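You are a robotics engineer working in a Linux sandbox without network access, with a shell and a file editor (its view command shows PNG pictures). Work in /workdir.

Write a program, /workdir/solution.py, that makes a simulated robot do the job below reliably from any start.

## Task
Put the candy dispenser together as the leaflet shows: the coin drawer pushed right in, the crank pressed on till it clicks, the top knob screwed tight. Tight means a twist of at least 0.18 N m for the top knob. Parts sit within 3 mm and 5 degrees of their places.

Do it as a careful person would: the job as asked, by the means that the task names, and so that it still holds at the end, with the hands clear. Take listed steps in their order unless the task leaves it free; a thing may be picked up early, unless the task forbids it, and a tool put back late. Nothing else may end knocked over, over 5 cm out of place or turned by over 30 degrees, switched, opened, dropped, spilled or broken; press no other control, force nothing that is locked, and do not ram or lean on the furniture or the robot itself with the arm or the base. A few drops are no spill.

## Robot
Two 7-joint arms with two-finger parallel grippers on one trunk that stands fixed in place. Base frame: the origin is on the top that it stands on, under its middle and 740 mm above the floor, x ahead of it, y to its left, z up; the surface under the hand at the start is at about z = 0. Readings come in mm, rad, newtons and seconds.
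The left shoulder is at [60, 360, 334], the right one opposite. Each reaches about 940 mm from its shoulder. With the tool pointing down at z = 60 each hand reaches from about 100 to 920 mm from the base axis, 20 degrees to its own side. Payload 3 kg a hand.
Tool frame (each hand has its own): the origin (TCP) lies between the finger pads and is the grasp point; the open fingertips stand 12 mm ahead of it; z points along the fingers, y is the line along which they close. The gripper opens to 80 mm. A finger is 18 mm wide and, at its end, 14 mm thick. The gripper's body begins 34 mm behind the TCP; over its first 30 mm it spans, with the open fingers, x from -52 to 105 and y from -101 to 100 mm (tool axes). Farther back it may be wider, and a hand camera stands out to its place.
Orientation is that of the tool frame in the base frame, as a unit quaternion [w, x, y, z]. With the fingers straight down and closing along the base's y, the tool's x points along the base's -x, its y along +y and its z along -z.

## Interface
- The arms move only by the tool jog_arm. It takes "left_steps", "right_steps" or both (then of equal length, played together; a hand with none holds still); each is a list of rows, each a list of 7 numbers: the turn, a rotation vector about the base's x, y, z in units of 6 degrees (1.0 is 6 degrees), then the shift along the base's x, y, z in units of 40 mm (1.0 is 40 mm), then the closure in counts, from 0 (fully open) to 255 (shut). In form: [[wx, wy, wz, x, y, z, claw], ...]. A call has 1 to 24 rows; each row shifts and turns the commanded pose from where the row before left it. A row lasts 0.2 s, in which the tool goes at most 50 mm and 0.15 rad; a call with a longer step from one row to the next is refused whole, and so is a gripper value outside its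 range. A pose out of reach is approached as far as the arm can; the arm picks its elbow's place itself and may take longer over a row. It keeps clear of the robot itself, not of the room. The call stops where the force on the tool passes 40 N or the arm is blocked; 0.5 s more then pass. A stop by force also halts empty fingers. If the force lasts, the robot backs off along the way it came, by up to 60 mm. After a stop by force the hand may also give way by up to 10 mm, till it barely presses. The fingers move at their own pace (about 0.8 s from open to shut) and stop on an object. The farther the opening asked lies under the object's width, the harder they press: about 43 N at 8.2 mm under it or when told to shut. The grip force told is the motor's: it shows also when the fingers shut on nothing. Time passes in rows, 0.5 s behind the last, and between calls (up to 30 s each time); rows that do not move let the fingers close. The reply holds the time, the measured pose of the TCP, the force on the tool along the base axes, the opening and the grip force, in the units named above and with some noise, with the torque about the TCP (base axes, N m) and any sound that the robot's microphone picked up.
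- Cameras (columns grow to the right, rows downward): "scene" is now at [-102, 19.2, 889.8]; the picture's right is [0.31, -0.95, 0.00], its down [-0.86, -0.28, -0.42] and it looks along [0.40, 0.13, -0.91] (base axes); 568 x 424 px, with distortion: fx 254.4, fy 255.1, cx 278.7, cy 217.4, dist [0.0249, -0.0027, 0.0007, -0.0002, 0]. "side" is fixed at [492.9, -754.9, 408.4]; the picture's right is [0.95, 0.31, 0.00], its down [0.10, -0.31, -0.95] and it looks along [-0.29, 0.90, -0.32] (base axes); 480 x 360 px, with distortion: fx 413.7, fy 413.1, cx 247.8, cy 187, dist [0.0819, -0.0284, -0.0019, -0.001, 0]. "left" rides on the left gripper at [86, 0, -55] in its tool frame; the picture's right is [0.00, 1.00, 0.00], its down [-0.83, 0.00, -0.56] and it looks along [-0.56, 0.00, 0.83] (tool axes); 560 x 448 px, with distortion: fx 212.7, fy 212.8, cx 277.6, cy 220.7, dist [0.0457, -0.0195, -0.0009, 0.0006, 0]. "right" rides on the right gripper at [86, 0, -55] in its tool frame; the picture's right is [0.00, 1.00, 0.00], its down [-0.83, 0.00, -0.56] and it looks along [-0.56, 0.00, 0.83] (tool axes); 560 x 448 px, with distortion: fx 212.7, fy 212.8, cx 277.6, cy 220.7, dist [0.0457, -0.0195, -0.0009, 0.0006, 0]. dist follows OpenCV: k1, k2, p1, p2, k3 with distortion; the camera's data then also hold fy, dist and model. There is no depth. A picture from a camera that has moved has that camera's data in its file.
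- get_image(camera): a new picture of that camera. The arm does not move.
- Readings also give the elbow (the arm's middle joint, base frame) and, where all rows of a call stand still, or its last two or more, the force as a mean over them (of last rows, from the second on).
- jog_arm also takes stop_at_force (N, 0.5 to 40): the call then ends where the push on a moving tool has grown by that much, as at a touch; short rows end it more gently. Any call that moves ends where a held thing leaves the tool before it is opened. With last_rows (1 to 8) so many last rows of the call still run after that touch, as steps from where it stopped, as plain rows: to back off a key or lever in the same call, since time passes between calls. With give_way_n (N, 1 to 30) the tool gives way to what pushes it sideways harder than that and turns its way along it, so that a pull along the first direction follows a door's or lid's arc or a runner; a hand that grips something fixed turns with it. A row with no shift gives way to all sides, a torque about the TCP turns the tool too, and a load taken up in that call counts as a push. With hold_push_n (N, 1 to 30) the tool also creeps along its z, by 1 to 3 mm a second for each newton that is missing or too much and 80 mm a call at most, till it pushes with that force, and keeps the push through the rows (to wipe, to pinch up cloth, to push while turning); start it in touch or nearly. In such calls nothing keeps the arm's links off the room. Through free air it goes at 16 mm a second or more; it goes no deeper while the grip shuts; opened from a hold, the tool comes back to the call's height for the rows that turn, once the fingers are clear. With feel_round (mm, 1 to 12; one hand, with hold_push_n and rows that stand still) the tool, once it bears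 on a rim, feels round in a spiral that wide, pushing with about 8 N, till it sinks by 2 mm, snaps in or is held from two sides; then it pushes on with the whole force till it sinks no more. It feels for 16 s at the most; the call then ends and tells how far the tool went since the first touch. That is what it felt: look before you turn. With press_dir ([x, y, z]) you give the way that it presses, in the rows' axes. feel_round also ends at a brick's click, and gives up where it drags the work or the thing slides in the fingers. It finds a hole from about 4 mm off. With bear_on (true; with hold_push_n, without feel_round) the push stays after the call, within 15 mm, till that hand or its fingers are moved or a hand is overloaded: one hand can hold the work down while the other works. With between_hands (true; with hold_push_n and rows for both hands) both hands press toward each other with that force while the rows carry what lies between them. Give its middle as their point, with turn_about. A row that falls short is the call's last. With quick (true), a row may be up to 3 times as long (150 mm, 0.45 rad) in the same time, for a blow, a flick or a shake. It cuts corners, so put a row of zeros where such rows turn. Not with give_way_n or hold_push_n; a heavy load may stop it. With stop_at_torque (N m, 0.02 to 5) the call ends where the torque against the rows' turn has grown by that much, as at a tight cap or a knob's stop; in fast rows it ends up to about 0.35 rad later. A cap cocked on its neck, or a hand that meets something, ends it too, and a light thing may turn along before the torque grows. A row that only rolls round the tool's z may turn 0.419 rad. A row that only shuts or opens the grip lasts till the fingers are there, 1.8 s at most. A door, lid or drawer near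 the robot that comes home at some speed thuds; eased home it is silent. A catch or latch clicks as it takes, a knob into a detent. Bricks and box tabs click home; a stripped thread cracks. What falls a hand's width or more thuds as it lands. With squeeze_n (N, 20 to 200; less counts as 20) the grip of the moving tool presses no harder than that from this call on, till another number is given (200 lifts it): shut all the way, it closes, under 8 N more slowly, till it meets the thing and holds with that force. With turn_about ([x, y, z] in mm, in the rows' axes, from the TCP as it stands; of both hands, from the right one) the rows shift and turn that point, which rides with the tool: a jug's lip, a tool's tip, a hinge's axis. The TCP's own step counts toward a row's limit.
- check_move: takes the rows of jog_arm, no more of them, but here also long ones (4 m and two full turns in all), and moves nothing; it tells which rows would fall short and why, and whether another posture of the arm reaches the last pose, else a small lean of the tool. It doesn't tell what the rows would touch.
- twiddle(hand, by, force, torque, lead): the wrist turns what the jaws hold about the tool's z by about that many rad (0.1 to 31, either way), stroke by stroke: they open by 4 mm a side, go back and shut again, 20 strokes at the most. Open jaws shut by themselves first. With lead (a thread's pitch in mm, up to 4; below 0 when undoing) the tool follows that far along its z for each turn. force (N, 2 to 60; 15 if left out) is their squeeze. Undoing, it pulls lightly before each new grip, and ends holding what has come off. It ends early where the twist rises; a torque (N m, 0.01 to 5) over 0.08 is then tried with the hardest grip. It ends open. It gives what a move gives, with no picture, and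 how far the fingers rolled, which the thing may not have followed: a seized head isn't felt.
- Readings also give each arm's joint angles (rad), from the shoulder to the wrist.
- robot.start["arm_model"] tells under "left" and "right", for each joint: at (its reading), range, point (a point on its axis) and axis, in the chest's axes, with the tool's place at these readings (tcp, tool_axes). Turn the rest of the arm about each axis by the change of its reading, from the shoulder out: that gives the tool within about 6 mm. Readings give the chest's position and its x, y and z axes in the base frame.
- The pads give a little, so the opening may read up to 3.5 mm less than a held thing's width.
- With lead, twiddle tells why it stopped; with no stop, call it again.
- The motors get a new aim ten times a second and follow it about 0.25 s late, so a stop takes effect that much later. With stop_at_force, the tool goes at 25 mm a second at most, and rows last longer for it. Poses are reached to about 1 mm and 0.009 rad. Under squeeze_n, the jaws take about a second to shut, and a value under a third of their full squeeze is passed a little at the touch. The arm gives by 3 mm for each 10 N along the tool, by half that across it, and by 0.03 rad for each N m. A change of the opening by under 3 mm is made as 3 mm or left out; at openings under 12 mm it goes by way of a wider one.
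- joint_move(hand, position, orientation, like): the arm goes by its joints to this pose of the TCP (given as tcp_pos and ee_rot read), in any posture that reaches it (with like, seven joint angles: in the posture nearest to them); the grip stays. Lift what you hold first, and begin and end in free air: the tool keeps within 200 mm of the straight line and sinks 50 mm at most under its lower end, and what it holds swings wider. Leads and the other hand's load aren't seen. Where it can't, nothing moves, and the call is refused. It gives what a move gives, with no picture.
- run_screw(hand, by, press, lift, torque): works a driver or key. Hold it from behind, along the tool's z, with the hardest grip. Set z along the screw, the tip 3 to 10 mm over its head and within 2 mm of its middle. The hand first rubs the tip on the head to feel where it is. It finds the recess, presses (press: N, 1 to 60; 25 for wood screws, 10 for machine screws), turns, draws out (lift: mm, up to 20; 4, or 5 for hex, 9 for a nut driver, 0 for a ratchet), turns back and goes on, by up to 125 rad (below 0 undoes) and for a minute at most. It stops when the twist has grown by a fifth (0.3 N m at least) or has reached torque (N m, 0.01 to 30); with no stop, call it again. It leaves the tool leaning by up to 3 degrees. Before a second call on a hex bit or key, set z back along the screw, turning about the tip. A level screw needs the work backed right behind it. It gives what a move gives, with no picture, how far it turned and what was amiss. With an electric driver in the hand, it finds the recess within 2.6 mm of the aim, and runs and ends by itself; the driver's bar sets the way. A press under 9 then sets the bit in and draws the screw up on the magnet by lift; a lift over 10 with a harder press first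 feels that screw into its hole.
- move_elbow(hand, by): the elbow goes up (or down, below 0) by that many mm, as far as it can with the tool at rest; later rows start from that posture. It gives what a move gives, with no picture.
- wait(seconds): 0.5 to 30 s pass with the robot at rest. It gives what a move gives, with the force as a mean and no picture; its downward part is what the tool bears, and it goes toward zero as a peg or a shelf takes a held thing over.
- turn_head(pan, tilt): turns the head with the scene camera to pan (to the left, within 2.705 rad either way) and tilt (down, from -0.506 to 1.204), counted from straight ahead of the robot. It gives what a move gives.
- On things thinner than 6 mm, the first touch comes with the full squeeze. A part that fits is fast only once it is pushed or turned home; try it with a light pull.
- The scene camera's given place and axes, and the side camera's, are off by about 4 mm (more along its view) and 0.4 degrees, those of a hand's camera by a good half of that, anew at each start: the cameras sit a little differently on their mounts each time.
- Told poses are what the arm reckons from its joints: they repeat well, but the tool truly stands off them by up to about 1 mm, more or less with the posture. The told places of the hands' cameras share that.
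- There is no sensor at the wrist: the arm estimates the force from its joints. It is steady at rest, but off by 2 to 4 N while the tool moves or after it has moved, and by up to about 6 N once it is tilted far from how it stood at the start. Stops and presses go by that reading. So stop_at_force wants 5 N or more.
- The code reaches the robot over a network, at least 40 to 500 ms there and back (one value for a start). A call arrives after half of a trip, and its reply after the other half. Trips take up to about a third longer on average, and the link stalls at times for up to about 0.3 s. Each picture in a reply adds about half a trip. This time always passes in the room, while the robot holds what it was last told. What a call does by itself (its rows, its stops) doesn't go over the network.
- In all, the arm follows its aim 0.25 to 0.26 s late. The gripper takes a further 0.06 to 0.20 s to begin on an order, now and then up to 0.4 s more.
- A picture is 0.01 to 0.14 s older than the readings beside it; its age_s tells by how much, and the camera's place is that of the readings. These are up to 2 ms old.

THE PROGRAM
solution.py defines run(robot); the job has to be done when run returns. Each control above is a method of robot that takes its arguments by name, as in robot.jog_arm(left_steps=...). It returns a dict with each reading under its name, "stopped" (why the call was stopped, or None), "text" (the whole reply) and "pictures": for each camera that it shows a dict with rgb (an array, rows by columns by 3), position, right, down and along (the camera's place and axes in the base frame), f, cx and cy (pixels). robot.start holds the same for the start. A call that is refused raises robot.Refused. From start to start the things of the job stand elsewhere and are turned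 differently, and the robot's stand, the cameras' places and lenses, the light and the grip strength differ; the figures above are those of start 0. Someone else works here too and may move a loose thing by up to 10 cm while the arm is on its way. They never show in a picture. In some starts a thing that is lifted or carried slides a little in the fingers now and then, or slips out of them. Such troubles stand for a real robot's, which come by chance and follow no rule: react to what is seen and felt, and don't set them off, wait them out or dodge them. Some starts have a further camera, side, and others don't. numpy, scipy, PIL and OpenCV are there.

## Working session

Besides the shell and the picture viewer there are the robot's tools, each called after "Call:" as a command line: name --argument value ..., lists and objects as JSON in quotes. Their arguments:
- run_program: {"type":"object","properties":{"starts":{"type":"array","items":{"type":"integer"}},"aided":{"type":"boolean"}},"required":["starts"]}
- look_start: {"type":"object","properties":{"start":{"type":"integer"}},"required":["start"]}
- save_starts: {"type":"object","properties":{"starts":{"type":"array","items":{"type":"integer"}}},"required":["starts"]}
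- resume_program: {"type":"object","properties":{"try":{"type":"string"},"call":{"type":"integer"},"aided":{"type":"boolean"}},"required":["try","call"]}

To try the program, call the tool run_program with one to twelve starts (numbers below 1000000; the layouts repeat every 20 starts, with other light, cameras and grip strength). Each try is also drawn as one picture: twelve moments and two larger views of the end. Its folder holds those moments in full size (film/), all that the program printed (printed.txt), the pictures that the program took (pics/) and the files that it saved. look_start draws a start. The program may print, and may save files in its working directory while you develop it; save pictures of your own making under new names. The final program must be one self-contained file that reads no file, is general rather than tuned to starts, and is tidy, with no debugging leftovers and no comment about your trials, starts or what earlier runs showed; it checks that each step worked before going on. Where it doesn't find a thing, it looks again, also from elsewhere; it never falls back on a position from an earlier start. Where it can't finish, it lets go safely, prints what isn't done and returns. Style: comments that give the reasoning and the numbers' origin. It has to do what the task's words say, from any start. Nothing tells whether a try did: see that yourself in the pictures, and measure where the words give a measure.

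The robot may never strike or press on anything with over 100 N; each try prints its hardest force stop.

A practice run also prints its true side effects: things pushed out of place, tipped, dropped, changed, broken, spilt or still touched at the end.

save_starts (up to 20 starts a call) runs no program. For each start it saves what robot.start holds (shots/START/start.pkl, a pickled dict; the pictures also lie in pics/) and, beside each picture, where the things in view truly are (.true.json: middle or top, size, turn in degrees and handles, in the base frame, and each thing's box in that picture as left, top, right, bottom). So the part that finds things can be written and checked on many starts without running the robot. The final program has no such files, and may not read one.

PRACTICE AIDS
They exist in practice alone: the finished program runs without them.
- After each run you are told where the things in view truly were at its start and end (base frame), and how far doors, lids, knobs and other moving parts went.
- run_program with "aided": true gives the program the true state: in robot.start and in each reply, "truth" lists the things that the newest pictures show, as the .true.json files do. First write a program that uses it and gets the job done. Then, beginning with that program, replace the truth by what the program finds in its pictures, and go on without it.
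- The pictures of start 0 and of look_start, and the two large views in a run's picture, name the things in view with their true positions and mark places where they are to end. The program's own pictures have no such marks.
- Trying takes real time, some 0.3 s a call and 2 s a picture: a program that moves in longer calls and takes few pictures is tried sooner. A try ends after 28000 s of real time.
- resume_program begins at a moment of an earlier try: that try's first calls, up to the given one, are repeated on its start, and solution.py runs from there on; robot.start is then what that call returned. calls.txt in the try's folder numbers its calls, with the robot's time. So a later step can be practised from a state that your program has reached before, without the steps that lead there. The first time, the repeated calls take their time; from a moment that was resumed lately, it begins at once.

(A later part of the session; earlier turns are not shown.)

```bash
cd /workdir && sed -n '/STEP putting on the crank/,/STEP putting on the dosing/p' runs/084_start178/log.txt | cut -c1-240 | head -30;  awk '$1>=945 && $1<=960' runs/084_start178/full.txt | cut -c1-200; grep -n "87[0-9]\.[0-9]" runs/084_start178/calls.txt | cut -c1-300 | head
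```

```text
 182/ 78 v16 STEP putting on the crank
 192/ 81 v16 take crank left lean 52 cost 2.71
 194/ 82 v17 find crank 0.91 | true-est [-0.5  3.2 -0. ] yaw 6
 197/ 82 v18 lying crank 0.78 60 | true-est [-1.6  0.6 -0. ] yaw 1
 218/ 84 v19 base 0.56 555 | true-est [1.1 1.  0.2] yaw 0
 222/ 84 v20 base 0.40 351 | true-est [ 0.2 -0.4  0.2] yaw 0
 228/ 85 v20 holder right lean -25 0.20
 245/ 85 v21 base 0.44 352 | true-est [ 0.  -0.2  0.2] yaw 0
 245/ 85 v21 in hand crank 45.10 (0.43, 52, array([ 0.3, -0.1,  1.8]), array([ 0.1,  0.5, -0.1])) (0.61, 56, array([-0.7, -0.5,  2.6]), array([ 0.3,  1.1, -0.2])) | true-est [-0.3  0.1 -4.3] yaw 0
 253/ 85 v21 on pin 10.73 | true-est [ 1.3  0.8 -2.7] yaw -0
 258/ 85 v21    > stopped in row 8 (left hand): it sank and bears again, or is held from two sides; the commanded pose is now the measured one
 258/ 85 v21 felt round 1.73 | true-est [ 1.2  1.5 -2.4] yaw -0
 262/ 85 v21 push 14.00 False
 266/ 85 v21 push 22.00 False
 270/ 85 v21    > stopped in row 15 (left hand): the force on the tool passed its limit at 40 N (the readings are from after the stop); the commanded pose is now the measured one
 270/ 85 v21 push 30.00 False
 275/ 85 v21    > heard: snap
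 275/ 85 v21 push 38.00 True
 288/ 85 v21 STEP putting on the dispensing wheel
 297/ 88 v21 take wheel right lean 47 cost 0.77
 299/ 88 v22 find wheel 0.93 | true-est [ 1.  0. -0.] yaw -1
 299/ 88 v22 find globe 0.00 | true-est [170.   78.    0.5]
 302/ 89 v23 lying wheel 0.96 218 | true-est [ 0.5 -0.4 -0. ] yaw -0
 320/ 89 v25 base 0.74 580 | true-est [ 1.3 -0.9 -0.1] yaw -1
 320/ 89 v25 rod [ 0.7  0.1 -0. ] 0.77 88
 320/ 89 v25 in hand wheel 20.80 (0.71, 126, array([-0.4, -0.1,  0.5]), array([ 0. , -0.8,  0. ])) (0.77, 128, array([-0.5, -0.4,  0.5]), array([ 2.5, -0.6, -3.1])) | true-est [ 0.7 -0.2 -0.8] yaw 4
 329/ 89 v25 threading 258.00 | true-est [ 0.7 -0.4 -0.8] yaw 0
 334/ 89 v25 down 0.00 | true-est [ 0.6  0.1 -0.2] yaw 0
 334/ 90 v26 in hand wheel 20.80 (0.73, 131, array([ 0.1, -0. ,  0.3]), array([ 0. , -0.6, -0.1])) (0.76, 130, array([ 0.3, -0. ,  0.5]), array([ 0.1, -1.1, -0.1])) | true-est [ 0.6  0.1 -0.2] yaw 0
 334/ 90 v26 rolled -0.20
948.6 v76 joint_move left   | pos [533.2, 282.2, 445.3] F [-0.7, 0.5, -0.7] M [-0.09, -0.04, 0.03] gap 80.0 | 
950.0 v76 jog_arm left 3 rows d=[-0.3  0.1  0.3] claw 0  | pos [532.5, 282.4, 445.9] F [0.2, 0.4, -0.2] M [0.02, 0.02, 0.29] gap 80.0 | 
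952.8 v77 jog_arm left 9 rows d=[   0.4   -0.1 -269.2] claw 0  | pos [533.5, 282.2, 176.7] F [-0.7, -0.5, 0.6] M [0.09, -0.19, 0.08] gap 80.0 | 
954.8 v78 jog_arm left 5 rows d=[ -1.1  -0.2 -39. ] claw 0  | pos [532.1, 282.6, 137.5] F [-0.8, -0.4, 0.0] M [0.11, 0.01, 0.09] gap 80.0 | 
957.9 v78 jog_arm left 12 rows d=[  0.3  -0.6 -25.8] claw 0 {'stop_at_force': 8.0} | pos [532.3, 281.4, 111.9] F [0.0, -1.6, 0.7] M [0.12, 0.0, 0.16] gap 80.0 | 
959.7 v78 jog_arm left 1 rows d=[0. 0. 0.] claw 255  | pos [532.4, 280.9, 112.1] F [-0.3, -1.8, 1.3] M [-0.09, 0.03, 0.14] gap 66.8 | 
440:440 871.1 s jog_arm
441:441 874.2 s jog_arm
442:442 875.6 s jog_arm
443:443 877.3 s jog_arm
```

```bash
cd /workdir && cat final.sh && ./final.sh && wc -l solution.py && awk 'length>120' solution.py | wc -l && grep -n "DBG\|log(" solution.py | head; python -c "import ast;ast.parse(open('solution.py').read())"; python -m pyflakes solution.py 2>/dev/null | head; df -h /workdir | tail -1
```

```text
#!/bin/bash
cd /workdir; cat src/*.py | grep -v '#DBG' > solution.py; python3 -c "import ast;ast.parse(open('solution.py').read())"
2944 solution.py
0
746:    logs = np.log(view.smooth + 4.0)
/dev/vda        252G  6.9G   75G   9% /
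```

Call:
run_program --starts '[188,189,190,191,192,193,194,195,196,197]'

```text
start 188: the program ran to its end; ended at 1019 s after 469 calls; force stops 0; side effects: none; picture: runs/085_start188/film.png
truly, at the start (base frame, mm): candy dispenser base middle [288.0, 150.0, 134.0], turned -90.0 degrees; dispensing wheel middle [159.0, 229.0, 11.0], turned -12.0 degrees; guard plate middle [404.0, -152.0, 9.0], turned -30.0 degrees; globe gasket middle [198.0, -17.0, 5.0], turned -136.0 degrees; dispenser globe middle [511.0, 252.0, 53.0], turned -9.0 degrees; top ring middle [255.0, -204.0, 6.0], turned -141.0 degrees; dispenser dome middle [380.0, 444.0, 14.0], turned -1.0 degrees; coin drawer middle [216.0, 386.0, 11.0], turned 10.0 degrees; dispenser crank middle [125.0, -216.0, 9.0], turned 80.0 degrees; top knob middle [343.0, 30.0, 13.0], turned -163.0 degrees; leaflet middle [583.0, -102.0, 133.0], turned -89.0 degrees
truly, at the end (base frame, mm): candy dispenser base middle [333.0, 153.0, 134.0], turned 0.0 degrees; dispensing wheel middle [332.0, 155.0, 111.0], turned 0.0 degrees; guard plate middle [332.0, 156.0, 131.0], turned 118.0 degrees; globe gasket middle [332.0, 156.0, 127.0], turned -102.0 degrees; dispenser globe middle [332.0, 156.0, 178.0], turned 61.0 degrees; top ring middle [332.0, 156.0, 229.0], turned -110.0 degrees; dispenser dome middle [333.0, 156.0, 245.0], turned -82.0 degrees; coin drawer middle [333.0, 112.0, 20.0], turned 0.0 degrees; dispenser crank middle [333.0, 83.0, 72.0], turned 0.0 degrees; top knob middle [333.0, 155.0, 271.0], turned 171.0 degrees
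The candy dispenser is put together.

start 189: the program ran to its end; ended at 1106 s after 457 calls; force stops 0; side effects: none; picture: runs/085_start189/film.png
truly, at the start (base frame, mm): candy dispenser base middle [179.0, 26.0, 134.0], turned 102.0 degrees; dispensing wheel middle [136.0, 183.0, 11.0], turned -8.0 degrees; guard plate middle [263.0, -469.0, 9.0], turned 168.0 degrees; globe gasket middle [344.0, 43.0, 5.0], turned -99.0 degrees; dispenser globe middle [467.0, 202.0, 53.0], turned -51.0 degrees; top ring middle [357.0, -88.0, 6.0], turned -159.0 degrees; dispenser dome middle [324.0, 434.0, 14.0], turned 140.0 degrees; coin drawer middle [283.0, 266.0, 11.0], turned 116.0 degrees; dispenser crank middle [309.0, -274.0, 9.0], turned 46.0 degrees; top knob middle [207.0, -279.0, 13.0], turned -147.0 degrees; leaflet middle [538.0, -167.0, 133.0], turned -93.0 degrees
truly, at the end (base frame, mm): candy dispenser base middle [212.0, -23.0, 134.0], turned 18.0 degrees; dispensing wheel middle [211.0, -21.0, 111.0], turned 18.0 degrees; guard plate middle [212.0, -21.0, 131.0], turned -103.0 degrees; globe gasket middle [212.0, -22.0, 127.0], turned -114.0 degrees; dispenser globe middle [212.0, -21.0, 178.0], turned -92.0 degrees; top ring middle [212.0, -20.0, 229.0], turned -81.0 degrees; dispenser dome middle [212.0, -21.0, 245.0], turned 83.0 degrees; coin drawer middle [225.0, -61.0, 20.0], turned 18.0 degrees; dispenser crank middle [234.0, -90.0, 72.0], turned 18.0 degrees; top knob middle [211.0, -21.0, 271.0], turned -154.0 degrees
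The candy dispenser is put together.

start 190: the program ran to its end; ended at 1002 s after 399 calls; force stops 0; side effects: none; picture: runs/085_start190/film.png
truly, at the start (base frame, mm): candy dispenser base middle [149.0, 74.0, 134.0], turned -111.0 degrees; dispensing wheel middle [259.0, 298.0, 11.0], turned 59.0 degrees; guard plate middle [266.0, -353.0, 9.0], turned -35.0 degrees; globe gasket middle [282.0, -156.0, 5.0], turned -88.0 degrees; dispenser globe middle [411.0, 213.0, 53.0], turned 107.0 degrees; top ring middle [412.0, 0.0, 6.0], turned -153.0 degrees; dispenser dome middle [445.0, 492.0, 14.0], turned 127.0 degrees; coin drawer middle [269.0, 438.0, 11.0], turned 143.0 degrees; dispenser crank middle [141.0, -215.0, 9.0], turned -68.0 degrees; top knob middle [224.0, -241.0, 13.0], turned -37.0 degrees; leaflet middle [594.0, -220.0, 133.0], turned -90.0 degrees
truly, at the end (base frame, mm): candy dispenser base middle [211.0, 73.0, 134.0], turned 22.0 degrees; dispensing wheel middle [211.0, 75.0, 111.0], turned -98.0 degrees; guard plate middle [211.0, 75.0, 131.0], turned 22.0 degrees; globe gasket middle [210.0, 75.0, 127.0], turned -138.0 degrees; dispenser globe middle [210.0, 75.0, 178.0], turned 114.0 degrees; top ring middle [210.0, 75.0, 229.0], turned -146.0 degrees; dispenser dome middle [210.0, 75.0, 245.0], turned 59.0 degrees; coin drawer middle [226.0, 35.0, 20.0], turned 22.0 degrees; dispenser crank middle [237.0, 8.0, 72.0], turned 22.0 degrees; top knob middle [210.0, 75.0, 271.0], turned 3.0 degrees
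The candy dispenser is put together.

start 191: the program ran to its end; ended at 1243 s after 515 calls; force stops 0; side effects: none; picture: runs/085_start191/film.png
truly, at the start (base frame, mm): candy dispenser base middle [209.0, 220.0, 134.0], turned -2.0 degrees; dispensing wheel middle [133.0, 40.0, 11.0], turned 44.0 degrees; guard plate middle [92.0, -107.0, 9.0], turned 153.0 degrees; globe gasket middle [339.0, -120.0, 5.0], turned 157.0 degrees; dispenser globe middle [486.0, 277.0, 53.0], turned 105.0 degrees; top ring middle [462.0, 20.0, 6.0], turned -45.0 degrees; dispenser dome middle [341.0, 429.0, 14.0], turned 171.0 degrees; coin drawer middle [286.0, 19.0, 11.0], turned -38.0 degrees; dispenser crank middle [342.0, -347.0, 9.0], turned 101.0 degrees; top knob middle [276.0, -269.0, 13.0], turned 50.0 degrees; leaflet middle [563.0, -279.0, 133.0], turned -95.0 degrees
truly, at the end (base frame, mm): candy dispenser base middle [258.0, 249.0, 134.0], turned 13.0 degrees; dispensing wheel middle [257.0, 252.0, 111.0], turned 12.0 degrees; guard plate middle [258.0, 252.0, 131.0], turned 132.0 degrees; globe gasket middle [258.0, 252.0, 127.0], turned -84.0 degrees; dispenser globe middle [258.0, 252.0, 178.0], turned 133.0 degrees; top ring middle [258.0, 252.0, 229.0], turned -62.0 degrees; dispenser dome middle [258.0, 251.0, 245.0], turned -175.0 degrees; coin drawer middle [268.0, 210.0, 20.0], turned 13.0 degrees; dispenser crank middle [274.0, 181.0, 72.0], turned 13.0 degrees; top knob middle [258.0, 252.0, 271.0], turned -3.0 degrees
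The candy dispenser is put together.

start 192: the program ran to its end; ended at 1180 s after 556 calls; force stops 0; side effects: none; picture: runs/085_start192/film.png
truly, at the start (base frame, mm): candy dispenser base middle [288.0, 50.0, 134.0], turned -90.0 degrees; dispensing wheel middle [133.0, 186.0, 11.0], turned 46.0 degrees; guard plate middle [290.0, -96.0, 9.0], turned 48.0 degrees; globe gasket middle [150.0, -173.0, 5.0], turned -126.0 degrees; dispenser globe middle [466.0, 196.0, 53.0], turned -114.0 degrees; top ring middle [155.0, -3.0, 6.0], turned 98.0 degrees; dispenser dome middle [427.0, 397.0, 14.0], turned 98.0 degrees; coin drawer middle [305.0, 403.0, 11.0], turned 17.0 degrees; dispenser crank middle [299.0, -396.0, 9.0], turned -135.0 degrees; top knob middle [306.0, -211.0, 13.0], turned -26.0 degrees; leaflet middle [554.0, -250.0, 133.0], turned -79.0 degrees
truly, at the end (base frame, mm): candy dispenser base middle [357.0, 50.0, 134.0], turned -106.0 degrees; dispensing wheel middle [359.0, 50.0, 111.0], turned -107.0 degrees; guard plate middle [359.0, 49.0, 131.0], turned 134.0 degrees; globe gasket middle [359.0, 50.0, 127.0], turned -96.0 degrees; dispenser globe middle [359.0, 50.0, 178.0], turned -130.0 degrees; top ring middle [359.0, 49.0, 229.0], turned 155.0 degrees; dispenser dome middle [359.0, 49.0, 245.0], turned 51.0 degrees; coin drawer middle [318.0, 62.0, 20.0], turned -106.0 degrees; dispenser crank middle [290.0, 70.0, 72.0], turned -106.0 degrees; top knob middle [359.0, 49.0, 271.0], turned -9.0 degrees
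The candy dispenser is put together.

start 193: the simulator could not run this start; take another

start 194: the program ran to its end; ended at 1118 s after 525 calls; force stops 0; side effects: none; picture: runs/085_start194/film.png
truly, at the start (base frame, mm): candy dispenser base middle [229.0, 157.0, 134.0], turned -20.0 degrees; dispensing wheel middle [271.0, 312.0, 11.0], turned 69.0 degrees; guard plate middle [261.0, -148.0, 9.0], turned 17.0 degrees; globe gasket middle [179.0, -26.0, 5.0], turned -79.0 degrees; dispenser globe middle [422.0, 315.0, 53.0], turned -94.0 degrees; top ring middle [385.0, 136.0, 6.0], turned -136.0 degrees; dispenser dome middle [401.0, 463.0, 14.0], turned 109.0 degrees; coin drawer middle [209.0, 439.0, 11.0], turned -159.0 degrees; dispenser crank middle [59.0, -138.0, 9.0], turned 152.0 degrees; top knob middle [377.0, -87.0, 13.0], turned 147.0 degrees; leaflet middle [525.0, -211.0, 133.0], turned -92.0 degrees
truly, at the end (base frame, mm): candy dispenser base middle [195.0, 126.0, 134.0], turned 89.0 degrees; dispensing wheel middle [193.0, 127.0, 111.0], turned -35.0 degrees; guard plate middle [193.0, 126.0, 131.0], turned 89.0 degrees; globe gasket middle [193.0, 126.0, 127.0], turned -80.0 degrees; dispenser globe middle [193.0, 126.0, 178.0], turned -125.0 degrees; top ring middle [193.0, 126.0, 229.0], turned -179.0 degrees; dispenser dome middle [193.0, 126.0, 245.0], turned 123.0 degrees; coin drawer middle [236.0, 125.0, 20.0], turned 89.0 degrees; dispenser crank middle [265.0, 125.0, 72.0], turned 89.0 degrees; top knob middle [193.0, 127.0, 271.0], turned 138.0 degrees
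The candy dispenser is put together.

start 195: the program ran to its end; ended at 1625 s after 938 calls; force stops 0; side effects: gum globe on the floor; picture: runs/085_start195/film.png
truly, at the start (base frame, mm): candy dispenser base middle [250.0, -164.0, 134.0], turned -87.0 degrees; dispensing wheel middle [238.0, 249.0, 11.0], turned 149.0 degrees; guard plate middle [224.0, -313.0, 9.0], turned -80.0 degrees; globe gasket middle [123.0, 92.0, 5.0], turned 102.0 degrees; dispenser globe middle [496.0, 307.0, 53.0], turned -44.0 degrees; top ring middle [312.0, -1.0, 6.0], turned -92.0 degrees; dispenser dome middle [381.0, 539.0, 14.0], turned -86.0 degrees; coin drawer middle [240.0, 537.0, 11.0], turned -49.0 degrees; dispenser crank middle [355.0, -312.0, 9.0], turned -31.0 degrees; top knob middle [374.0, -165.0, 13.0], turned 127.0 degrees; leaflet middle [569.0, -67.0, 133.0], turned -93.0 degrees
truly, at the end (base frame, mm): candy dispenser base middle [220.0, -132.0, 134.0], turned 180.0 degrees; dispensing wheel middle [220.0, -134.0, 111.0], turned 179.0 degrees; guard plate middle [220.0, -134.0, 131.0], turned -61.0 degrees; globe gasket middle [220.0, -134.0, 127.0], turned 116.0 degrees; dispenser globe middle [1251.0, 411.0, -681.0], turned -64.0 degrees; top ring middle [312.0, -1.0, 6.0], turned -92.0 degrees; dispenser dome middle [381.0, 539.0, 14.0], turned -86.0 degrees; coin drawer middle [220.0, -92.0, 20.0], turned 180.0 degrees; dispenser crank middle [220.0, -62.0, 72.0], turned 180.0 degrees; top knob middle [374.0, -165.0, 13.0], turned 127.0 degrees; leaflet middle [569.0, -67.0, 133.0], turned -93.0 degrees
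Not done: putting on the globe, putting on the top ring, putting on the dome, putting on the top knob, tightening the knob. It failed because the globe does not show from close by.

start 196: the program ran to its end; ended at 856 s after 403 calls; force stops 0; side effects: none; picture: runs/085_start196/film.png
truly, at the start (base frame, mm): candy dispenser base middle [409.0, 64.0, 134.0], turned -22.0 degrees; dispensing wheel middle [164.0, -57.0, 11.0], turned 81.0 degrees; guard plate middle [331.0, -354.0, 9.0], turned 158.0 degrees; globe gasket middle [238.0, 99.0, 5.0], turned -83.0 degrees; dispenser globe middle [373.0, 261.0, 53.0], turned -82.0 degrees; top ring middle [330.0, -136.0, 6.0], turned 21.0 degrees; dispenser dome middle [421.0, 407.0, 14.0], turned -62.0 degrees; coin drawer middle [222.0, 404.0, 11.0], turned 144.0 degrees; dispenser crank middle [108.0, -170.0, 9.0], turned -55.0 degrees; top knob middle [251.0, -43.0, 13.0], turned -52.0 degrees; leaflet middle [573.0, -250.0, 133.0], turned -89.0 degrees
truly, at the end (base frame, mm): candy dispenser base middle [410.0, 66.0, 134.0], turned 107.0 degrees; dispensing wheel middle [407.0, 66.0, 111.0], turned 105.0 degrees; guard plate middle [408.0, 66.0, 131.0], turned 108.0 degrees; globe gasket middle [408.0, 66.0, 127.0], turned -115.0 degrees; dispenser globe middle [408.0, 66.0, 178.0], turned -94.0 degrees; top ring middle [408.0, 66.0, 229.0], turned 39.0 degrees; dispenser dome middle [407.0, 65.0, 245.0], turned -75.0 degrees; coin drawer middle [449.0, 77.0, 20.0], turned 106.0 degrees; dispenser crank middle [477.0, 86.0, 72.0], turned 107.0 degrees; top knob middle [408.0, 65.0, 271.0], turned -59.0 degrees
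The candy dispenser is put together.

start 197: the program ran to its end; ended at 1091 s after 472 calls; force stops 0; side effects: none; picture: runs/085_start197/film.png
truly, at the start (base frame, mm): candy dispenser base middle [420.0, 91.0, 134.0], turned 75.0 degrees; dispensing wheel middle [251.0, -76.0, 11.0], turned 102.0 degrees; guard plate middle [307.0, -322.0, 9.0], turned -69.0 degrees; globe gasket middle [263.0, 66.0, 5.0], turned 70.0 degrees; dispenser globe middle [454.0, 267.0, 53.0], turned -115.0 degrees; top ring middle [395.0, -123.0, 6.0], turned 96.0 degrees; dispenser dome middle [320.0, 428.0, 14.0], turned 17.0 degrees; coin drawer middle [283.0, 249.0, 11.0], turned 78.0 degrees; dispenser crank middle [156.0, -272.0, 9.0], turned 41.0 degrees; top knob middle [266.0, -191.0, 13.0], turned 100.0 degrees; leaflet middle [588.0, -212.0, 133.0], turned -90.0 degrees
truly, at the end (base frame, mm): candy dispenser base middle [511.0, 100.0, 134.0], turned -61.0 degrees; dispensing wheel middle [513.0, 101.0, 111.0], turned 58.0 degrees; guard plate middle [513.0, 101.0, 131.0], turned 178.0 degrees; globe gasket middle [513.0, 101.0, 127.0], turned 55.0 degrees; dispenser globe middle [513.0, 101.0, 178.0], turned -160.0 degrees; top ring middle [513.0, 101.0, 229.0], turned 139.0 degrees; dispenser dome middle [513.0, 101.0, 245.0], turned -60.0 degrees; coin drawer middle [477.0, 80.0, 20.0], turned -61.0 degrees; dispenser crank middle [450.0, 65.0, 72.0], turned -61.0 degrees; top knob middle [513.0, 101.0, 271.0], turned 139.0 degrees
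The candy dispenser is put together.
```

View /workdir/runs/085_start195/film.png

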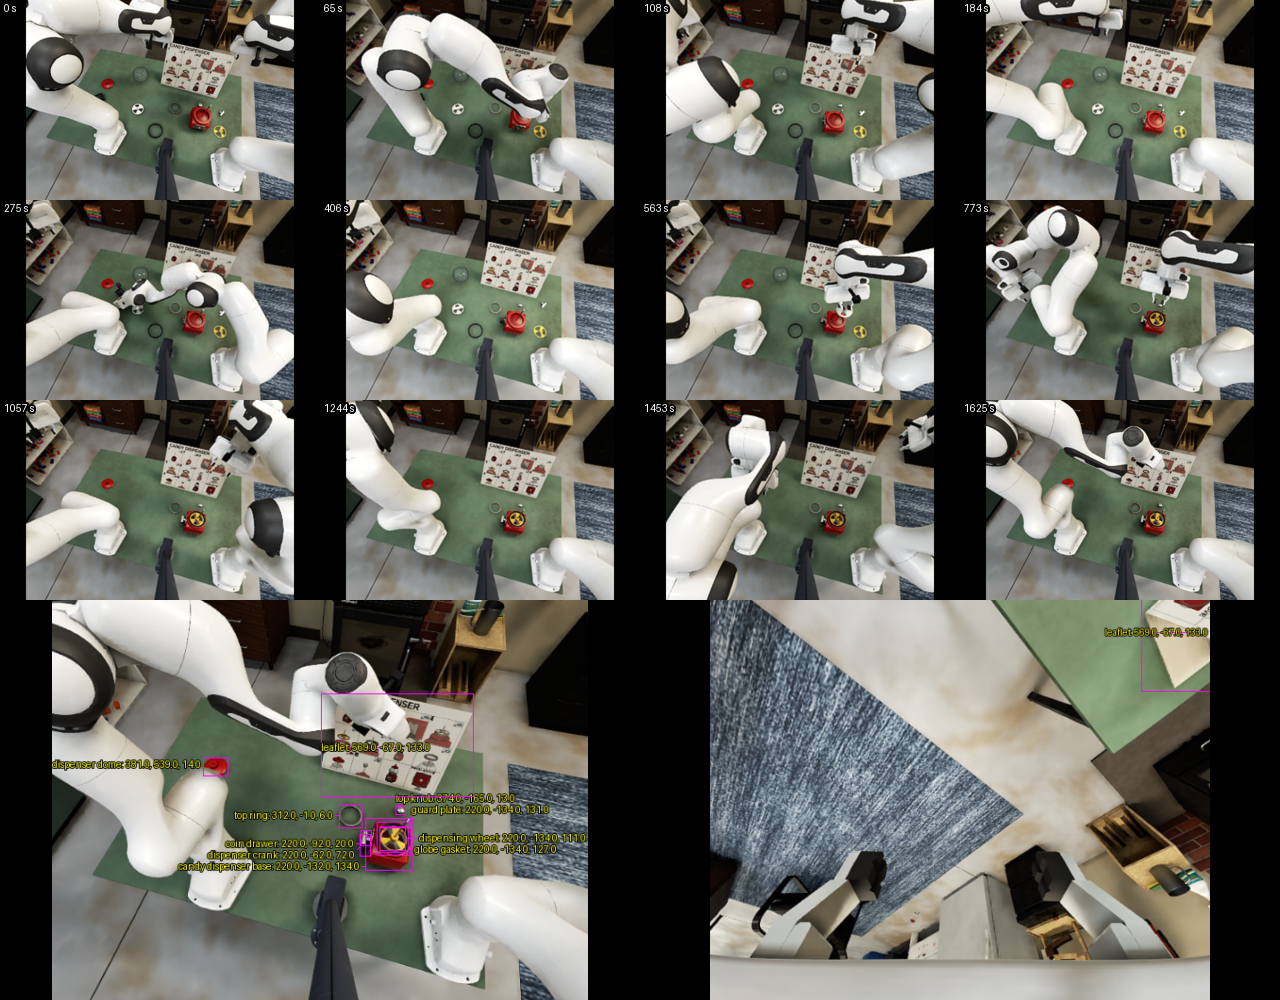

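```bash
cd /workdir && ls runs/085_start195 runs/085_start195/film && head -5 runs/085_start195/calls.txt && ls runs/085_start195/pics | wc -l && grep -n "left the tool\|thud" runs/085_start195/calls.txt | head
```

```text
runs/085_start195:
calls.txt
film
film.png
pics
printed.txt
solution.py

runs/085_start195/film:
00_0s.png
01_65s.png
02_108s.png
03_184s.png
04_275s.png
05_406s.png
06_563s.png
07_773s.png
08_1057s.png
09_1244s.png
10_1453s.png
11_1625s.png
1 1.2 s jog_arm
2 2.2 s jog_arm
3 4.0 s joint_move
4 4.1 s check_move
5 4.9 s jog_arm
350
```

```bash
cd /workdir && cat /tmp/pics.py; awk '$2>760 && $2<900' runs/085_start195/calls.txt | tr '\n' ';' | cut -c1-3000; ls runs/085_start195/pics | grep png | sed -n '45,75p' | tr '\n' ' '
```

```text
import sys,glob,json,os,numpy as np
run=sys.argv[1]
calls={int(l.split()[0]):l.split() for l in open(f'/workdir/runs/{run}/calls.txt')}
for f in sorted(glob.glob(f'/workdir/runs/{run}/pics/*.json'),key=lambda f:int(os.path.basename(f).split('_')[0])):
    n=int(os.path.basename(f).split('_')[0])
    if n<int(sys.argv[2]) or n>int(sys.argv[3]): continue
    d=json.load(open(f)); print(os.path.basename(f)[:-5],calls.get(n,[0,0])[1],np.round(d['position']).astype(int).tolist(),end=' | ')
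391 761.9 s joint_move;392 761.9 s check_move;393 762.7 s jog_arm;394 765.2 s jog_arm;395 765.3 s get_image;396 767.5 s jog_arm;397 770.2 s joint_move;398 770.2 s check_move;399 771.0 s jog_arm;400 772.8 s jog_arm;401 772.8 s get_image;402 775.0 s jog_arm;403 777.3 s joint_move;404 777.3 s check_move;405 778.1 s jog_arm;406 779.9 s jog_arm;407 779.9 s get_image;408 782.1 s jog_arm;409 791.5 s joint_move;410 793.5 s joint_move;411 796.4 s joint_move;412 796.4 s check_move;413 797.2 s jog_arm;414 797.2 s get_image;415 800.2 s joint_move;416 800.2 s check_move;417 801.4 s jog_arm;418 801.5 s get_image;419 804.3 s joint_move;420 804.4 s check_move;421 805.1 s jog_arm;422 805.1 s get_image;423 807.6 s joint_move;424 807.6 s check_move;425 808.4 s jog_arm;426 808.5 s get_image;427 810.6 s joint_move;428 810.6 s check_move;429 813.5 s joint_move;430 814.3 s jog_arm;431 814.4 s get_image;432 820.9 s joint_move;433 820.9 s check_move;434 821.7 s jog_arm;435 821.7 s get_image;436 827.8 s joint_move;437 827.9 s check_move;438 828.6 s jog_arm;439 828.7 s get_image;440 833.3 s joint_move;441 833.4 s check_move;442 834.1 s jog_arm;443 834.2 s get_image;444 838.7 s joint_move;445 838.7 s check_move;446 839.5 s jog_arm;447 839.5 s get_image;448 842.8 s joint_move;449 842.8 s check_move;450 845.3 s joint_move;451 846.0 s jog_arm;452 846.1 s get_image;453 851.9 s joint_move;454 851.9 s check_move;455 852.7 s jog_arm;456 852.7 s get_image;457 856.1 s joint_move;458 856.1 s check_move;459 856.9 s jog_arm;460 857.0 s get_image;461 863.8 s joint_move;462 863.8 s check_move;463 864.6 s jog_arm;464 864.7 s get_image;465 867.9 s joint_move;466 867.9 s check_move;467 868.7 s jog_arm;468 868.7 s get_image;469 876.6 s joint_move;470 876.7 s check_move;471 877.5 s jog_arm;472 879.2 s jog_arm;473 879.3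 s get_image;474 881.5 s jog_arm;475 886.6 s joint_move;476 886.7 s check_move;477 887.4 s jog_arm;478 889.2 s jog_arm;479 889.2 s get_image;480 891.9 s jog_arm;481 895.0 s joint_move;482 895.1 s check_move;483 895.8 s jog_arm;484 897.7 s jog_arm;485 897.8 s get_image;
306_right.png 309_right.png 316_right.png 319_right.png 333_right.png 335_right.png 340_right.png 343_right.png 349_right.png 352_right.png 364_right.png 366_right.png 370_right.png 378_right.png 383_left.png 385_left.png 395_left.png 400_left.png 406_left.png 412_left.png 419_left.png 425_left.png 429_left.png 436_left.png 443_left.png 449_left.png 456_left.png 460_right.png 464_left.png 468_left.png 474_right.png 
```

```bash
cd /workdir && python3 /tmp/pics.py 085_start195 360 420; echo; sed -n '318,360p' runs/085_start195/calls.txt | tr '\n' ';'
```

```text
364_right 710.2 [268, -84, 404] | 366_right 712.0 [269, -187, 404] | 370_right 719.9 [204, -93, 259] | 378_right 731.5 [204, -92, 305] | 383_left 749.1 [410, 310, 501] | 385_left 752.2 [408, 308, 231] | 395_left 765.3 [495, 310, 445] | 400_left 772.8 [419, 736, 275] | 406_left 779.9 [513, 641, 275] | 412_left 796.4 [608, 736, 276] | 419_left 804.3 [513, 831, 275] | 
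318 640.4 s jog_arm;319 641.5 s jog_arm;320 642.7 s jog_arm;321 643.9 s jog_arm;322 648.0 s jog_arm;323 650.7 s joint_move;324 650.7 s check_move;325 652.1 s jog_arm;326 652.1 s get_image;327 654.1 s jog_arm;328 654.2 s get_image;329 656.7 s jog_arm;330 660.1 s jog_arm;331 660.1 s get_image;332 661.7 s jog_arm;333 662.9 s jog_arm;334 664.0 s jog_arm;335 665.2 s jog_arm;336 667.4 s jog_arm;337 668.5 s jog_arm;338 670.5 s jog_arm;339 670.5 s get_image;340 672.6 s jog_arm;341 675.4 s joint_move;342 675.5 s check_move;343 677.4 s jog_arm;344 677.5 s get_image;345 679.9 s jog_arm;346 680.0 s get_image;347 681.7 s jog_arm;348 684.7 s jog_arm;349 686.4 s jog_arm;350 690.2 s jog_arm;351 691.3 s jog_arm;352 693.7 s joint_move;353 693.8 s check_move;354 695.2 s jog_arm;355 695.2 s get_image;356 699.3 s joint_move;357 699.4 s check_move;358 700.1 s jog_arm;359 701.9 s jog_arm;360 702.0 s get_image;
```

```bash
cd /workdir && cat src/87_stack.py; cat dev/uv.py
```

```text
# ---------------------------------------------------------------------------
# The parts that go over the rod
# ---------------------------------------------------------------------------

THREAD_START = 264.5   # the knob's height when it is set on; tight, it is 5.5 turns lower


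def sight_rod(rig, arm, plan):
    """Look at the base and the held part from both lookouts. Gives the base's frame, moved under the rod's end."""
    views = []
    for lookout in plan.way[1:3]:
        arm.follow(lookout, pace=BRISK, rest=2)
        views.append(arm.look())
    clear = [arm.past_load(view) for view in views]
    base = measure_base(rig, clear)
    bottom = 260.0 if "dome" in rig.built else 232.0
    rod = fit(clear, lambda eye, up: rod_edges(eye, up, bottom), base, [1.5, 1.5, 0.0, 0.0, 0.0, 0.0],
              (4, 2.5, 1.5, 1.5))
    log("rod", (rod.frame - base)[:3, 3], rod.support, rod.count)  #DBG
    check_grip(arm, views[-1])
    return rod.frame if rod.support > 0.3 else base


def centred_on(name, view, base):
    """The base's frame, moved to the middle of the guard or the gasket, which show best from close by."""
    seat = base @ PARTS[name].seat
    if name == "guard":
        found = fit([view], guard_edges, seat, [2.0, 2.0, 0.3, 0.0, 0.0, 0.2])
    else:   # its groove's edges run close beside its own, so each search is kept narrow
        found = best_fit([view], gasket_edges, seat, [2.0, 2.0, 0.3, 0.0, 0.0, 0.0], 2.5, reach=(2.5, 1.5, 1.5))
    log("seat", name, (found.frame - seat)[:3, 3], found.support, at=(name, found.frame))  #DBG
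    return shifted(base, (found.frame - seat)[:3, 3] * [1.0, 1.0, 0.0] * (found.support > 0.3))


def enter_gasket(arm, tool):
    """Feel for the shift from `tool` at which the globe's foot, with its 1.4 mm of play, goes into the gasket.

    On the gasket's top it stops 4.9 mm short. It is lifted between tries: rubbed on the rubber, it would tip.
    """
    for shift in [np.zeros(3)] + [2.0 * level(k * 60 * DEG) for k in (0, 3, 1, 4, 2, 5)]:
        arm.settle(shifted(tool, shift + 10.0 * UP))
        short = arm.creep(shifted(tool, shift))
        log("peck", shift, short, at=("globe", arm.tool @ arm.held))  #DBG
        if short < 3.8:
            return shift
    raise Trouble("its foot did not go into the gasket")


def stir(arm, tool):
    """Draw the globe's foot once round a small circle. A gasket that has caught on its groove's edge then drops in."""
    raised = shifted(tool, 2.0 * UP)
    arm.follow(*[shifted(raised, 2.4 * level(k * 45 * DEG)) for k in range(9)], raised, pace=CREEP, rest=2)
    arm.settle(shifted(tool, 3.0 * UP), pace=CREEP)


def turn_back(arm, seat):
    """A hub rolls between the pads on its way down the rod. Turn the part's holes back to where they belong."""
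    for _ in range(3):
        error = wrap(bearing(seat[:3, 0]) - bearing((arm.tool @ measure_held(arm, arm.look()))[:3, 0]), 120 * DEG)
        log("rolled", error / DEG)  #DBG
        if abs(error) < 1.5 * DEG:
            return
        arm.jog(arm.rows(pose(), pose(rotation=spin(np.clip(error, -0.2, 0.2))), SLOW) + [arm.row()] * 2)


def stack(rig, arm):
    """Bring the part down over the rod, and let it go."""
    name = arm.holds
    plan = rig.begin(seat_plans(rig, name, rig.places["base"], arm.held, arm.gap, [arm]))
    base = sight_rod(rig, arm, plan)
    seat = PARTS[name].seat @ plan.twin
    last = THREAD_START if name == "knob" else seat[2, 3] + LET_GO[name]

    def tool_at(height):
        return shifted(base @ seat, (height - seat[2, 3]) * UP) @ inverse(arm.held)

    arm.follow(tool_at(ROD_TOP + 20.0), pace=BRISK)
    if name in THREADED:
        arm.settle(tool_at(ROD_TOP + 4.0))
        height = ROD_TOP - 10.0 + arm.creep(tool_at(ROD_TOP - 10.0), pace=1.0)
        log("threading", height, at=(name, arm.tool @ arm.held))  #DBG
        # The knob stops on the thread 3.5 mm down; after a touch, heights read 1 to 2.7 mm too high.
        if height > (ROD_TOP if name == "knob" else ROD_TOP - 4.0):
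            raise Trouble("its bore missed the rod")
        short = 0.0 if name == "knob" else arm.creep(tool_at(last), force=8.0, pace=2.0 if name == "dome" else 4.0)
    else:
        arm.follow(tool_at(last + 20.0), pace=1.5 * SLOW, rest=2)
        view = arm.look()
        if name != "ring":
            base = centred_on("guard", arm.past_load(view) if name == "gasket" else view, base)
        check_grip(arm, view)
        if name == "globe":
            off_middle = (centred_on("gasket", view, base) - base)[:3, 3]
            base = shifted(base, enter_gasket(arm, shifted(tool_at(last), off_middle)))
            stir(arm, tool_at(last))
        else:
            arm.settle(tool_at(last + 10.0))
        short = arm.creep(tool_at(last))
    log("down", short, at=(name, arm.tool @ arm.held))  #DBG
    if name in ("wheel", "guard"):   # these two slide the rest of the way by themselves
        turn_back(arm, base @ seat)
    elif short > 3.0:
        raise Trouble("it stopped short of its seat")
    let_go = arm.tool
    arm.release()
    rig.missing[name] = base[:3, 3]
    arm.follow(shifted(let_go, 65.0 * UP), pace=BRISK, rest=2, gently=16.0)
    if not sits(rig, name, arm.look()):
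        if name not in ("wheel", "guard") and come_down(arm, let_go) < 3.0 and arm.seize(name, arm.width):
            del rig.missing[name]
        raise Trouble("it does not sit on its seat")
    rig.built.append(name)
    del rig.missing[name]
    arm.back_off()


def red_share(view, frame, points, z):
    """How much of these points, at that height in the frame, shows red; all of it if none shows."""
    points = carry(frame, np.column_stack([points, np.full(len(points), z)]))
    pixels = view.pixels(points[~view.hidden(points)])
    log("red", view.sample(pixels[None], colour_kinds(view)["red"]).mean())  #DBG
    return view.sample(pixels[None], colour_kinds(view)["red"]).mean() if len(pixels) else 1.0


def sits(rig, name, view, tight=False):
    """Whether the part shows on its seat.

    The fit is good to 3 mm; where the part is absent, its support stays under 0.17.
    """
    seat = rig.places["base"] @ (pose(THREAD_START * UP) if name == "knob" and not tight else PARTS[name].seat)
    # The gasket's edges look like those of its empty groove and the knob's like the dome's hub, but those are red.
    if name == "gasket":   # in its groove, it shows within 1.6 mm of the guard's middle
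        middle = centred_on("guard", view, rig.places["base"])
        return red_share(view, seat, hoops(44.5), 9.4) < 0.2 and apart(centred_on(name, view, middle), middle)[0] < 2.4
    if name == "knob" and red_share(view, seat, hoops(3, 6, 9), 23.0) > 0.4:
        return False
    found = fit([view], PARTS[name].raised_edges, seat, [1.5, 1.5, 3.0, 0.03, 0.03, 0.2 * (name in ("wheel", "guard"))])
    change = inverse(seat) @ found.frame
    log("seated", name, change[:3, 3], turn_vector(change[:3, :3]) / DEG, found.support, found.count, at=(name, seat))  #DBG
    if name == "globe" and change[2, 3] > 2.2:   # half of what it stands too high with its foot on the gasket's top
        return False
    return found.support > 0.2 and np.abs(change[:3, 3]).max() < 4.5 and tilt_of(change) < 5 * DEG


def fit_round_rod(rig, name):
    """The pose of the gasket, the globe or the ring, if it lies on the stack with the rod through it; else None."""
    views = views_round(rig, rig.places["base"][:3, 3], EYE_HEIGHT)
    seat = measure_base(rig, views) @ PARTS[name].seat
    # Off the middle, it lies flat on what is below, or droops by about a degree for each mm.
    starts = [seat] + [seat @ pose(off * level(heading) + 4.0 * UP, turn(droop * DEG * np.cross(UP, level(heading))))
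                       for off in (5, 13, 21, 29) for droop in (0, off) for heading in np.arange(12) * 30 * DEG]
    edges = PARTS[name].raised_edges
    fits = [fit(views, edges, start, [6.0, 6.0, 4.0, 0.15, 0.15, 0.0], (8, 4)) for start in starts]
    fits = [fit(views, edges, found.frame, [3.0, 3.0, 3.0, 0.1, 0.1, 0.0])
            for found in fits[:1] + sorted(fits, key=lambda found: -found.support)[:12]]
    best = max(fits, key=lambda found: found.support)
    if name == "gasket" and np.median([red_share(view, best.frame, hoops(44.5), 9.4) for view in views]) > 0.2:
        return None
    log("round rod", name, len(views), best.support, fits[0].support, (inverse(seat) @ best.frame)[:3, 3], tilt_of(best.frame) / DEG, at=(name, best.frame))  #DBG
    return best.frame if best.support > 0.25 else None


def take_off_rod(rig, name, frame):
    """Pick up a part that lies round the rod: clear of the rod, but high up, since its low side lies on the stack."""
    grips, base = seating_grips(name, frame), rig.places["base"]
    offers = [(pick_ways(name, frame @ twin, inverse(grip.tool))[0], grip)
              for grip in grips for twin in PARTS[name].twins]
    plans = rig.plans([way for way, _ in offers], gap=grips[0].opening, load=NO_LOAD,
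                      blocks=rig.blocks(("base",)), tall=rig.base_blocks(base))
    hand = np.concatenate([hand_balls(grips[0].opening), hand_balls(grips[0].width)])
    for plan in plans:
        plan.grip = offers[plan.index][1]
        room = room_left(place_balls(plan.way[-1], hand), hand[:, 3], [block(base, radius=3.0, top=ROD_TOP)])
        plan.cost += 3.0 * max(2.0 - room, 0.0) - 0.5 * plan.way[-1][2, 3]
    rig.places[name] = frame
    take(rig, name, plans)


def regain(rig, name):
    """Look on the stack for a part that was lost over it. Tells whether it has slid onto its seat or is held again."""
    rig.places.pop(name, None)
    if name in THREADED:
        view = view_from(rig, rig.places["base"][:2, 3])
        if not (view and sits(rig, name, view)):
            return False
    else:
        frame = fit_round_rod(rig, name)
        if frame is None:
            return False
        error = inverse(rig.places["base"] @ PARTS[name].seat) @ frame
        if math.hypot(*error[:2, 3]) > 4.5 or error[2, 3] > 2.2 or tilt_of(error) > 3.5 * DEG:
            take_off_rod(rig, name, frame)
            return True
    rig.built.append(name)
    del rig.missing[name]
    return True


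def twist(rig, arm, by, torque):
    """Turn the knob down by so many rad; tells whether that torque was reached first."""
    rig.call("twiddle", hand=arm.name, by=by, force=40.0, torque=torque, lead=1.0)
    log("twiddle", torque, rig.reply["fingers rolled"], rig.reply["stopped"], arm.tool[:3, 3], at=("knob", rig.places["base"] @ PARTS["knob"].seat))  #DBG
    if "hold nothing" in (rig.reply["stopped"] or ""):
        rig.built.remove("knob")
        rig.missing["knob"] = rig.places["base"][:3, 3]
        raise Trouble("the knob is not on the rod")
    return "rose to the torque" in (rig.reply["stopped"] or "")


def tighten_knob(rig):
    """Screw the knob down, and twist it well past the torque that is asked for."""
    put_on(rig, "knob")
    grip = seating_grips("knob", None)[0]
    plan = rig.begin(seat_plans(rig, "knob", rig.places["base"], inverse(grip.tool), grip.width))
    arm = plan.arm
    arm.set_gap(grip.width + 18.0)
    arm.follow(plan.way[0], rest=2)
    base = measure_base(rig, [arm.look()])
    # Halfway down the thread, the pads have its head between them however far it has been turned.
    if come_down(arm, base @ shifted(PARTS["knob"].seat, 2.7 * UP) @ plan.twin @ grip.tool) > 3.0:
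        raise Trouble("a finger met something on the way down")
    # It takes about 38 rad. The hand follows the thread, so after 48 it is set to the knob's height again.
    # A weak grip slips short of 0.32 N m; it is then enough that 0.21 is met again at once.
    tight = (any(twist(rig, arm, 12.0, 0.21) for _ in range(4))
             and (twist(rig, arm, 1.0, 0.32) or twist(rig, arm, 1.0, 0.21)))
    arm.grip(grip.width + 18.0)
    arm.follow(shifted(arm.tool, 50.0 * UP), pace=BRISK, rest=2, gently=16.0)
    arm.way_back = []
    if not (tight and sits(rig, "knob", arm.look(), tight=True)):
        raise Trouble("the knob is not down and tight")
    arm.back_off()
    rig.park(arm)
# views from a try's own pics/ folder (needs shots/START/start.pkl from save_starts)
exec(open('/workdir/dev/dump.py').read())
_M={}
def UV(run,n,gap=80.):
    st=int(run.split('start')[1]); f=glob.glob(f'/workdir/runs/{run}/pics/{n:03d}_*.png')[0]; hand=f[:-4].split('_')[-1]
    if (st,hand) not in _M:
        s=pickle.load(open(f'/workdir/shots/{st}/start.pkl','rb')); p=s['pictures'][hand]
        tool=pose(s[hand+'_tcp_pos'],Rotation.from_quat(np.roll(s[hand+'_ee_rot'],-1)).as_matrix())
        _M[st,hand]=(inverse(tool)@told(p),true_mount(p,s[hand+'_finger_gap']).frame)
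    d=json.load(open(f[:-4]+'.json')); d['rgb']=cv2.imread(f)[...,::-1].copy()
    tool=told(d)@inverse(_M[st,hand][0]); return View(d,tool@_M[st,hand][1],tool,gap)
```

```bash
cd /workdir && python3 /tmp/pics.py 085_start194 200 420
```

```text
200_left 380.5 [22, -106, 156] | 220_left 411.3 [506, 549, 440] | 222_left 415.4 [505, 550, 181] | 235_left 451.0 [302, 126, 436] | 238_left 463.4 [301, 125, 178] | 250_left 481.6 [301, 125, 178] | 278_right 532.7 [328, 248, 404] | 280_right 535.3 [327, 248, 142] | 299_left 562.1 [453, 151, 452] | 301_left 583.2 [452, 149, 191] | 315_left 605.9 [469, 149, 445] | 320_left 609.8 [404, 150, 275] | 327_left 624.9 [498, 55, 275] | 333_left 636.2 [594, 149, 275] | 339_left 645.3 [499, 245, 275] | 345_left 656.1 [482, 145, 451] | 347_left 658.3 [482, 143, 191] | 359_left 683.2 [265, 164, 414] | 361_left 684.6 [238, 62, 414] | 368_left 694.8 [175, 131, 298] | 371_left 700.9 [175, 132, 363] | 376_left 706.3 [257, -133, 448] | 378_left 709.9 [256, -133, 184] | 388_left 726.3 [243, 178, 408] | 390_left 729.0 [242, 74, 407] | 397_left 742.4 [174, 127, 300] | 400_left 746.0 [174, 127, 364] | 405_left 753.2 [143, -56, 440] | 408_left 756.9 [143, -56, 182] | 417_left 774.3 [262, 146, 404] | 419_left 781.4 [208, 56, 404] | 
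```

Call:
save_starts --starts '[188,189,190,191,192,194,195,196,197]'

```text
shots/188: start.pkl, pics/000_scene.true.json, pics/000_right.true.json, pics/000_left.true.json, pics/000_side.true.json
shots/189: start.pkl, pics/000_scene.true.json, pics/000_right.true.json, pics/000_left.true.json, pics/000_side.true.json
shots/190: start.pkl, pics/000_scene.true.json, pics/000_right.true.json, pics/000_left.true.json, pics/000_side.true.json
shots/191: start.pkl, pics/000_scene.true.json, pics/000_right.true.json, pics/000_left.true.json, pics/000_side.true.json
shots/192: start.pkl, pics/000_scene.true.json, pics/000_right.true.json, pics/000_left.true.json, pics/000_side.true.json
shots/194: start.pkl, pics/000_scene.true.json, pics/000_right.true.json, pics/000_left.true.json, pics/000_side.true.json
shots/195: start.pkl, pics/000_scene.true.json, pics/000_right.true.json, pics/000_left.true.json, pics/000_side.true.json
shots/196: start.pkl, pics/000_scene.true.json, pics/000_right.true.json, pics/000_left.true.json, pics/000_side.true.json
shots/197: start.pkl, pics/000_scene.true.json, pics/000_right.true.json, pics/000_left.true.json, pics/000_side.true.json
```

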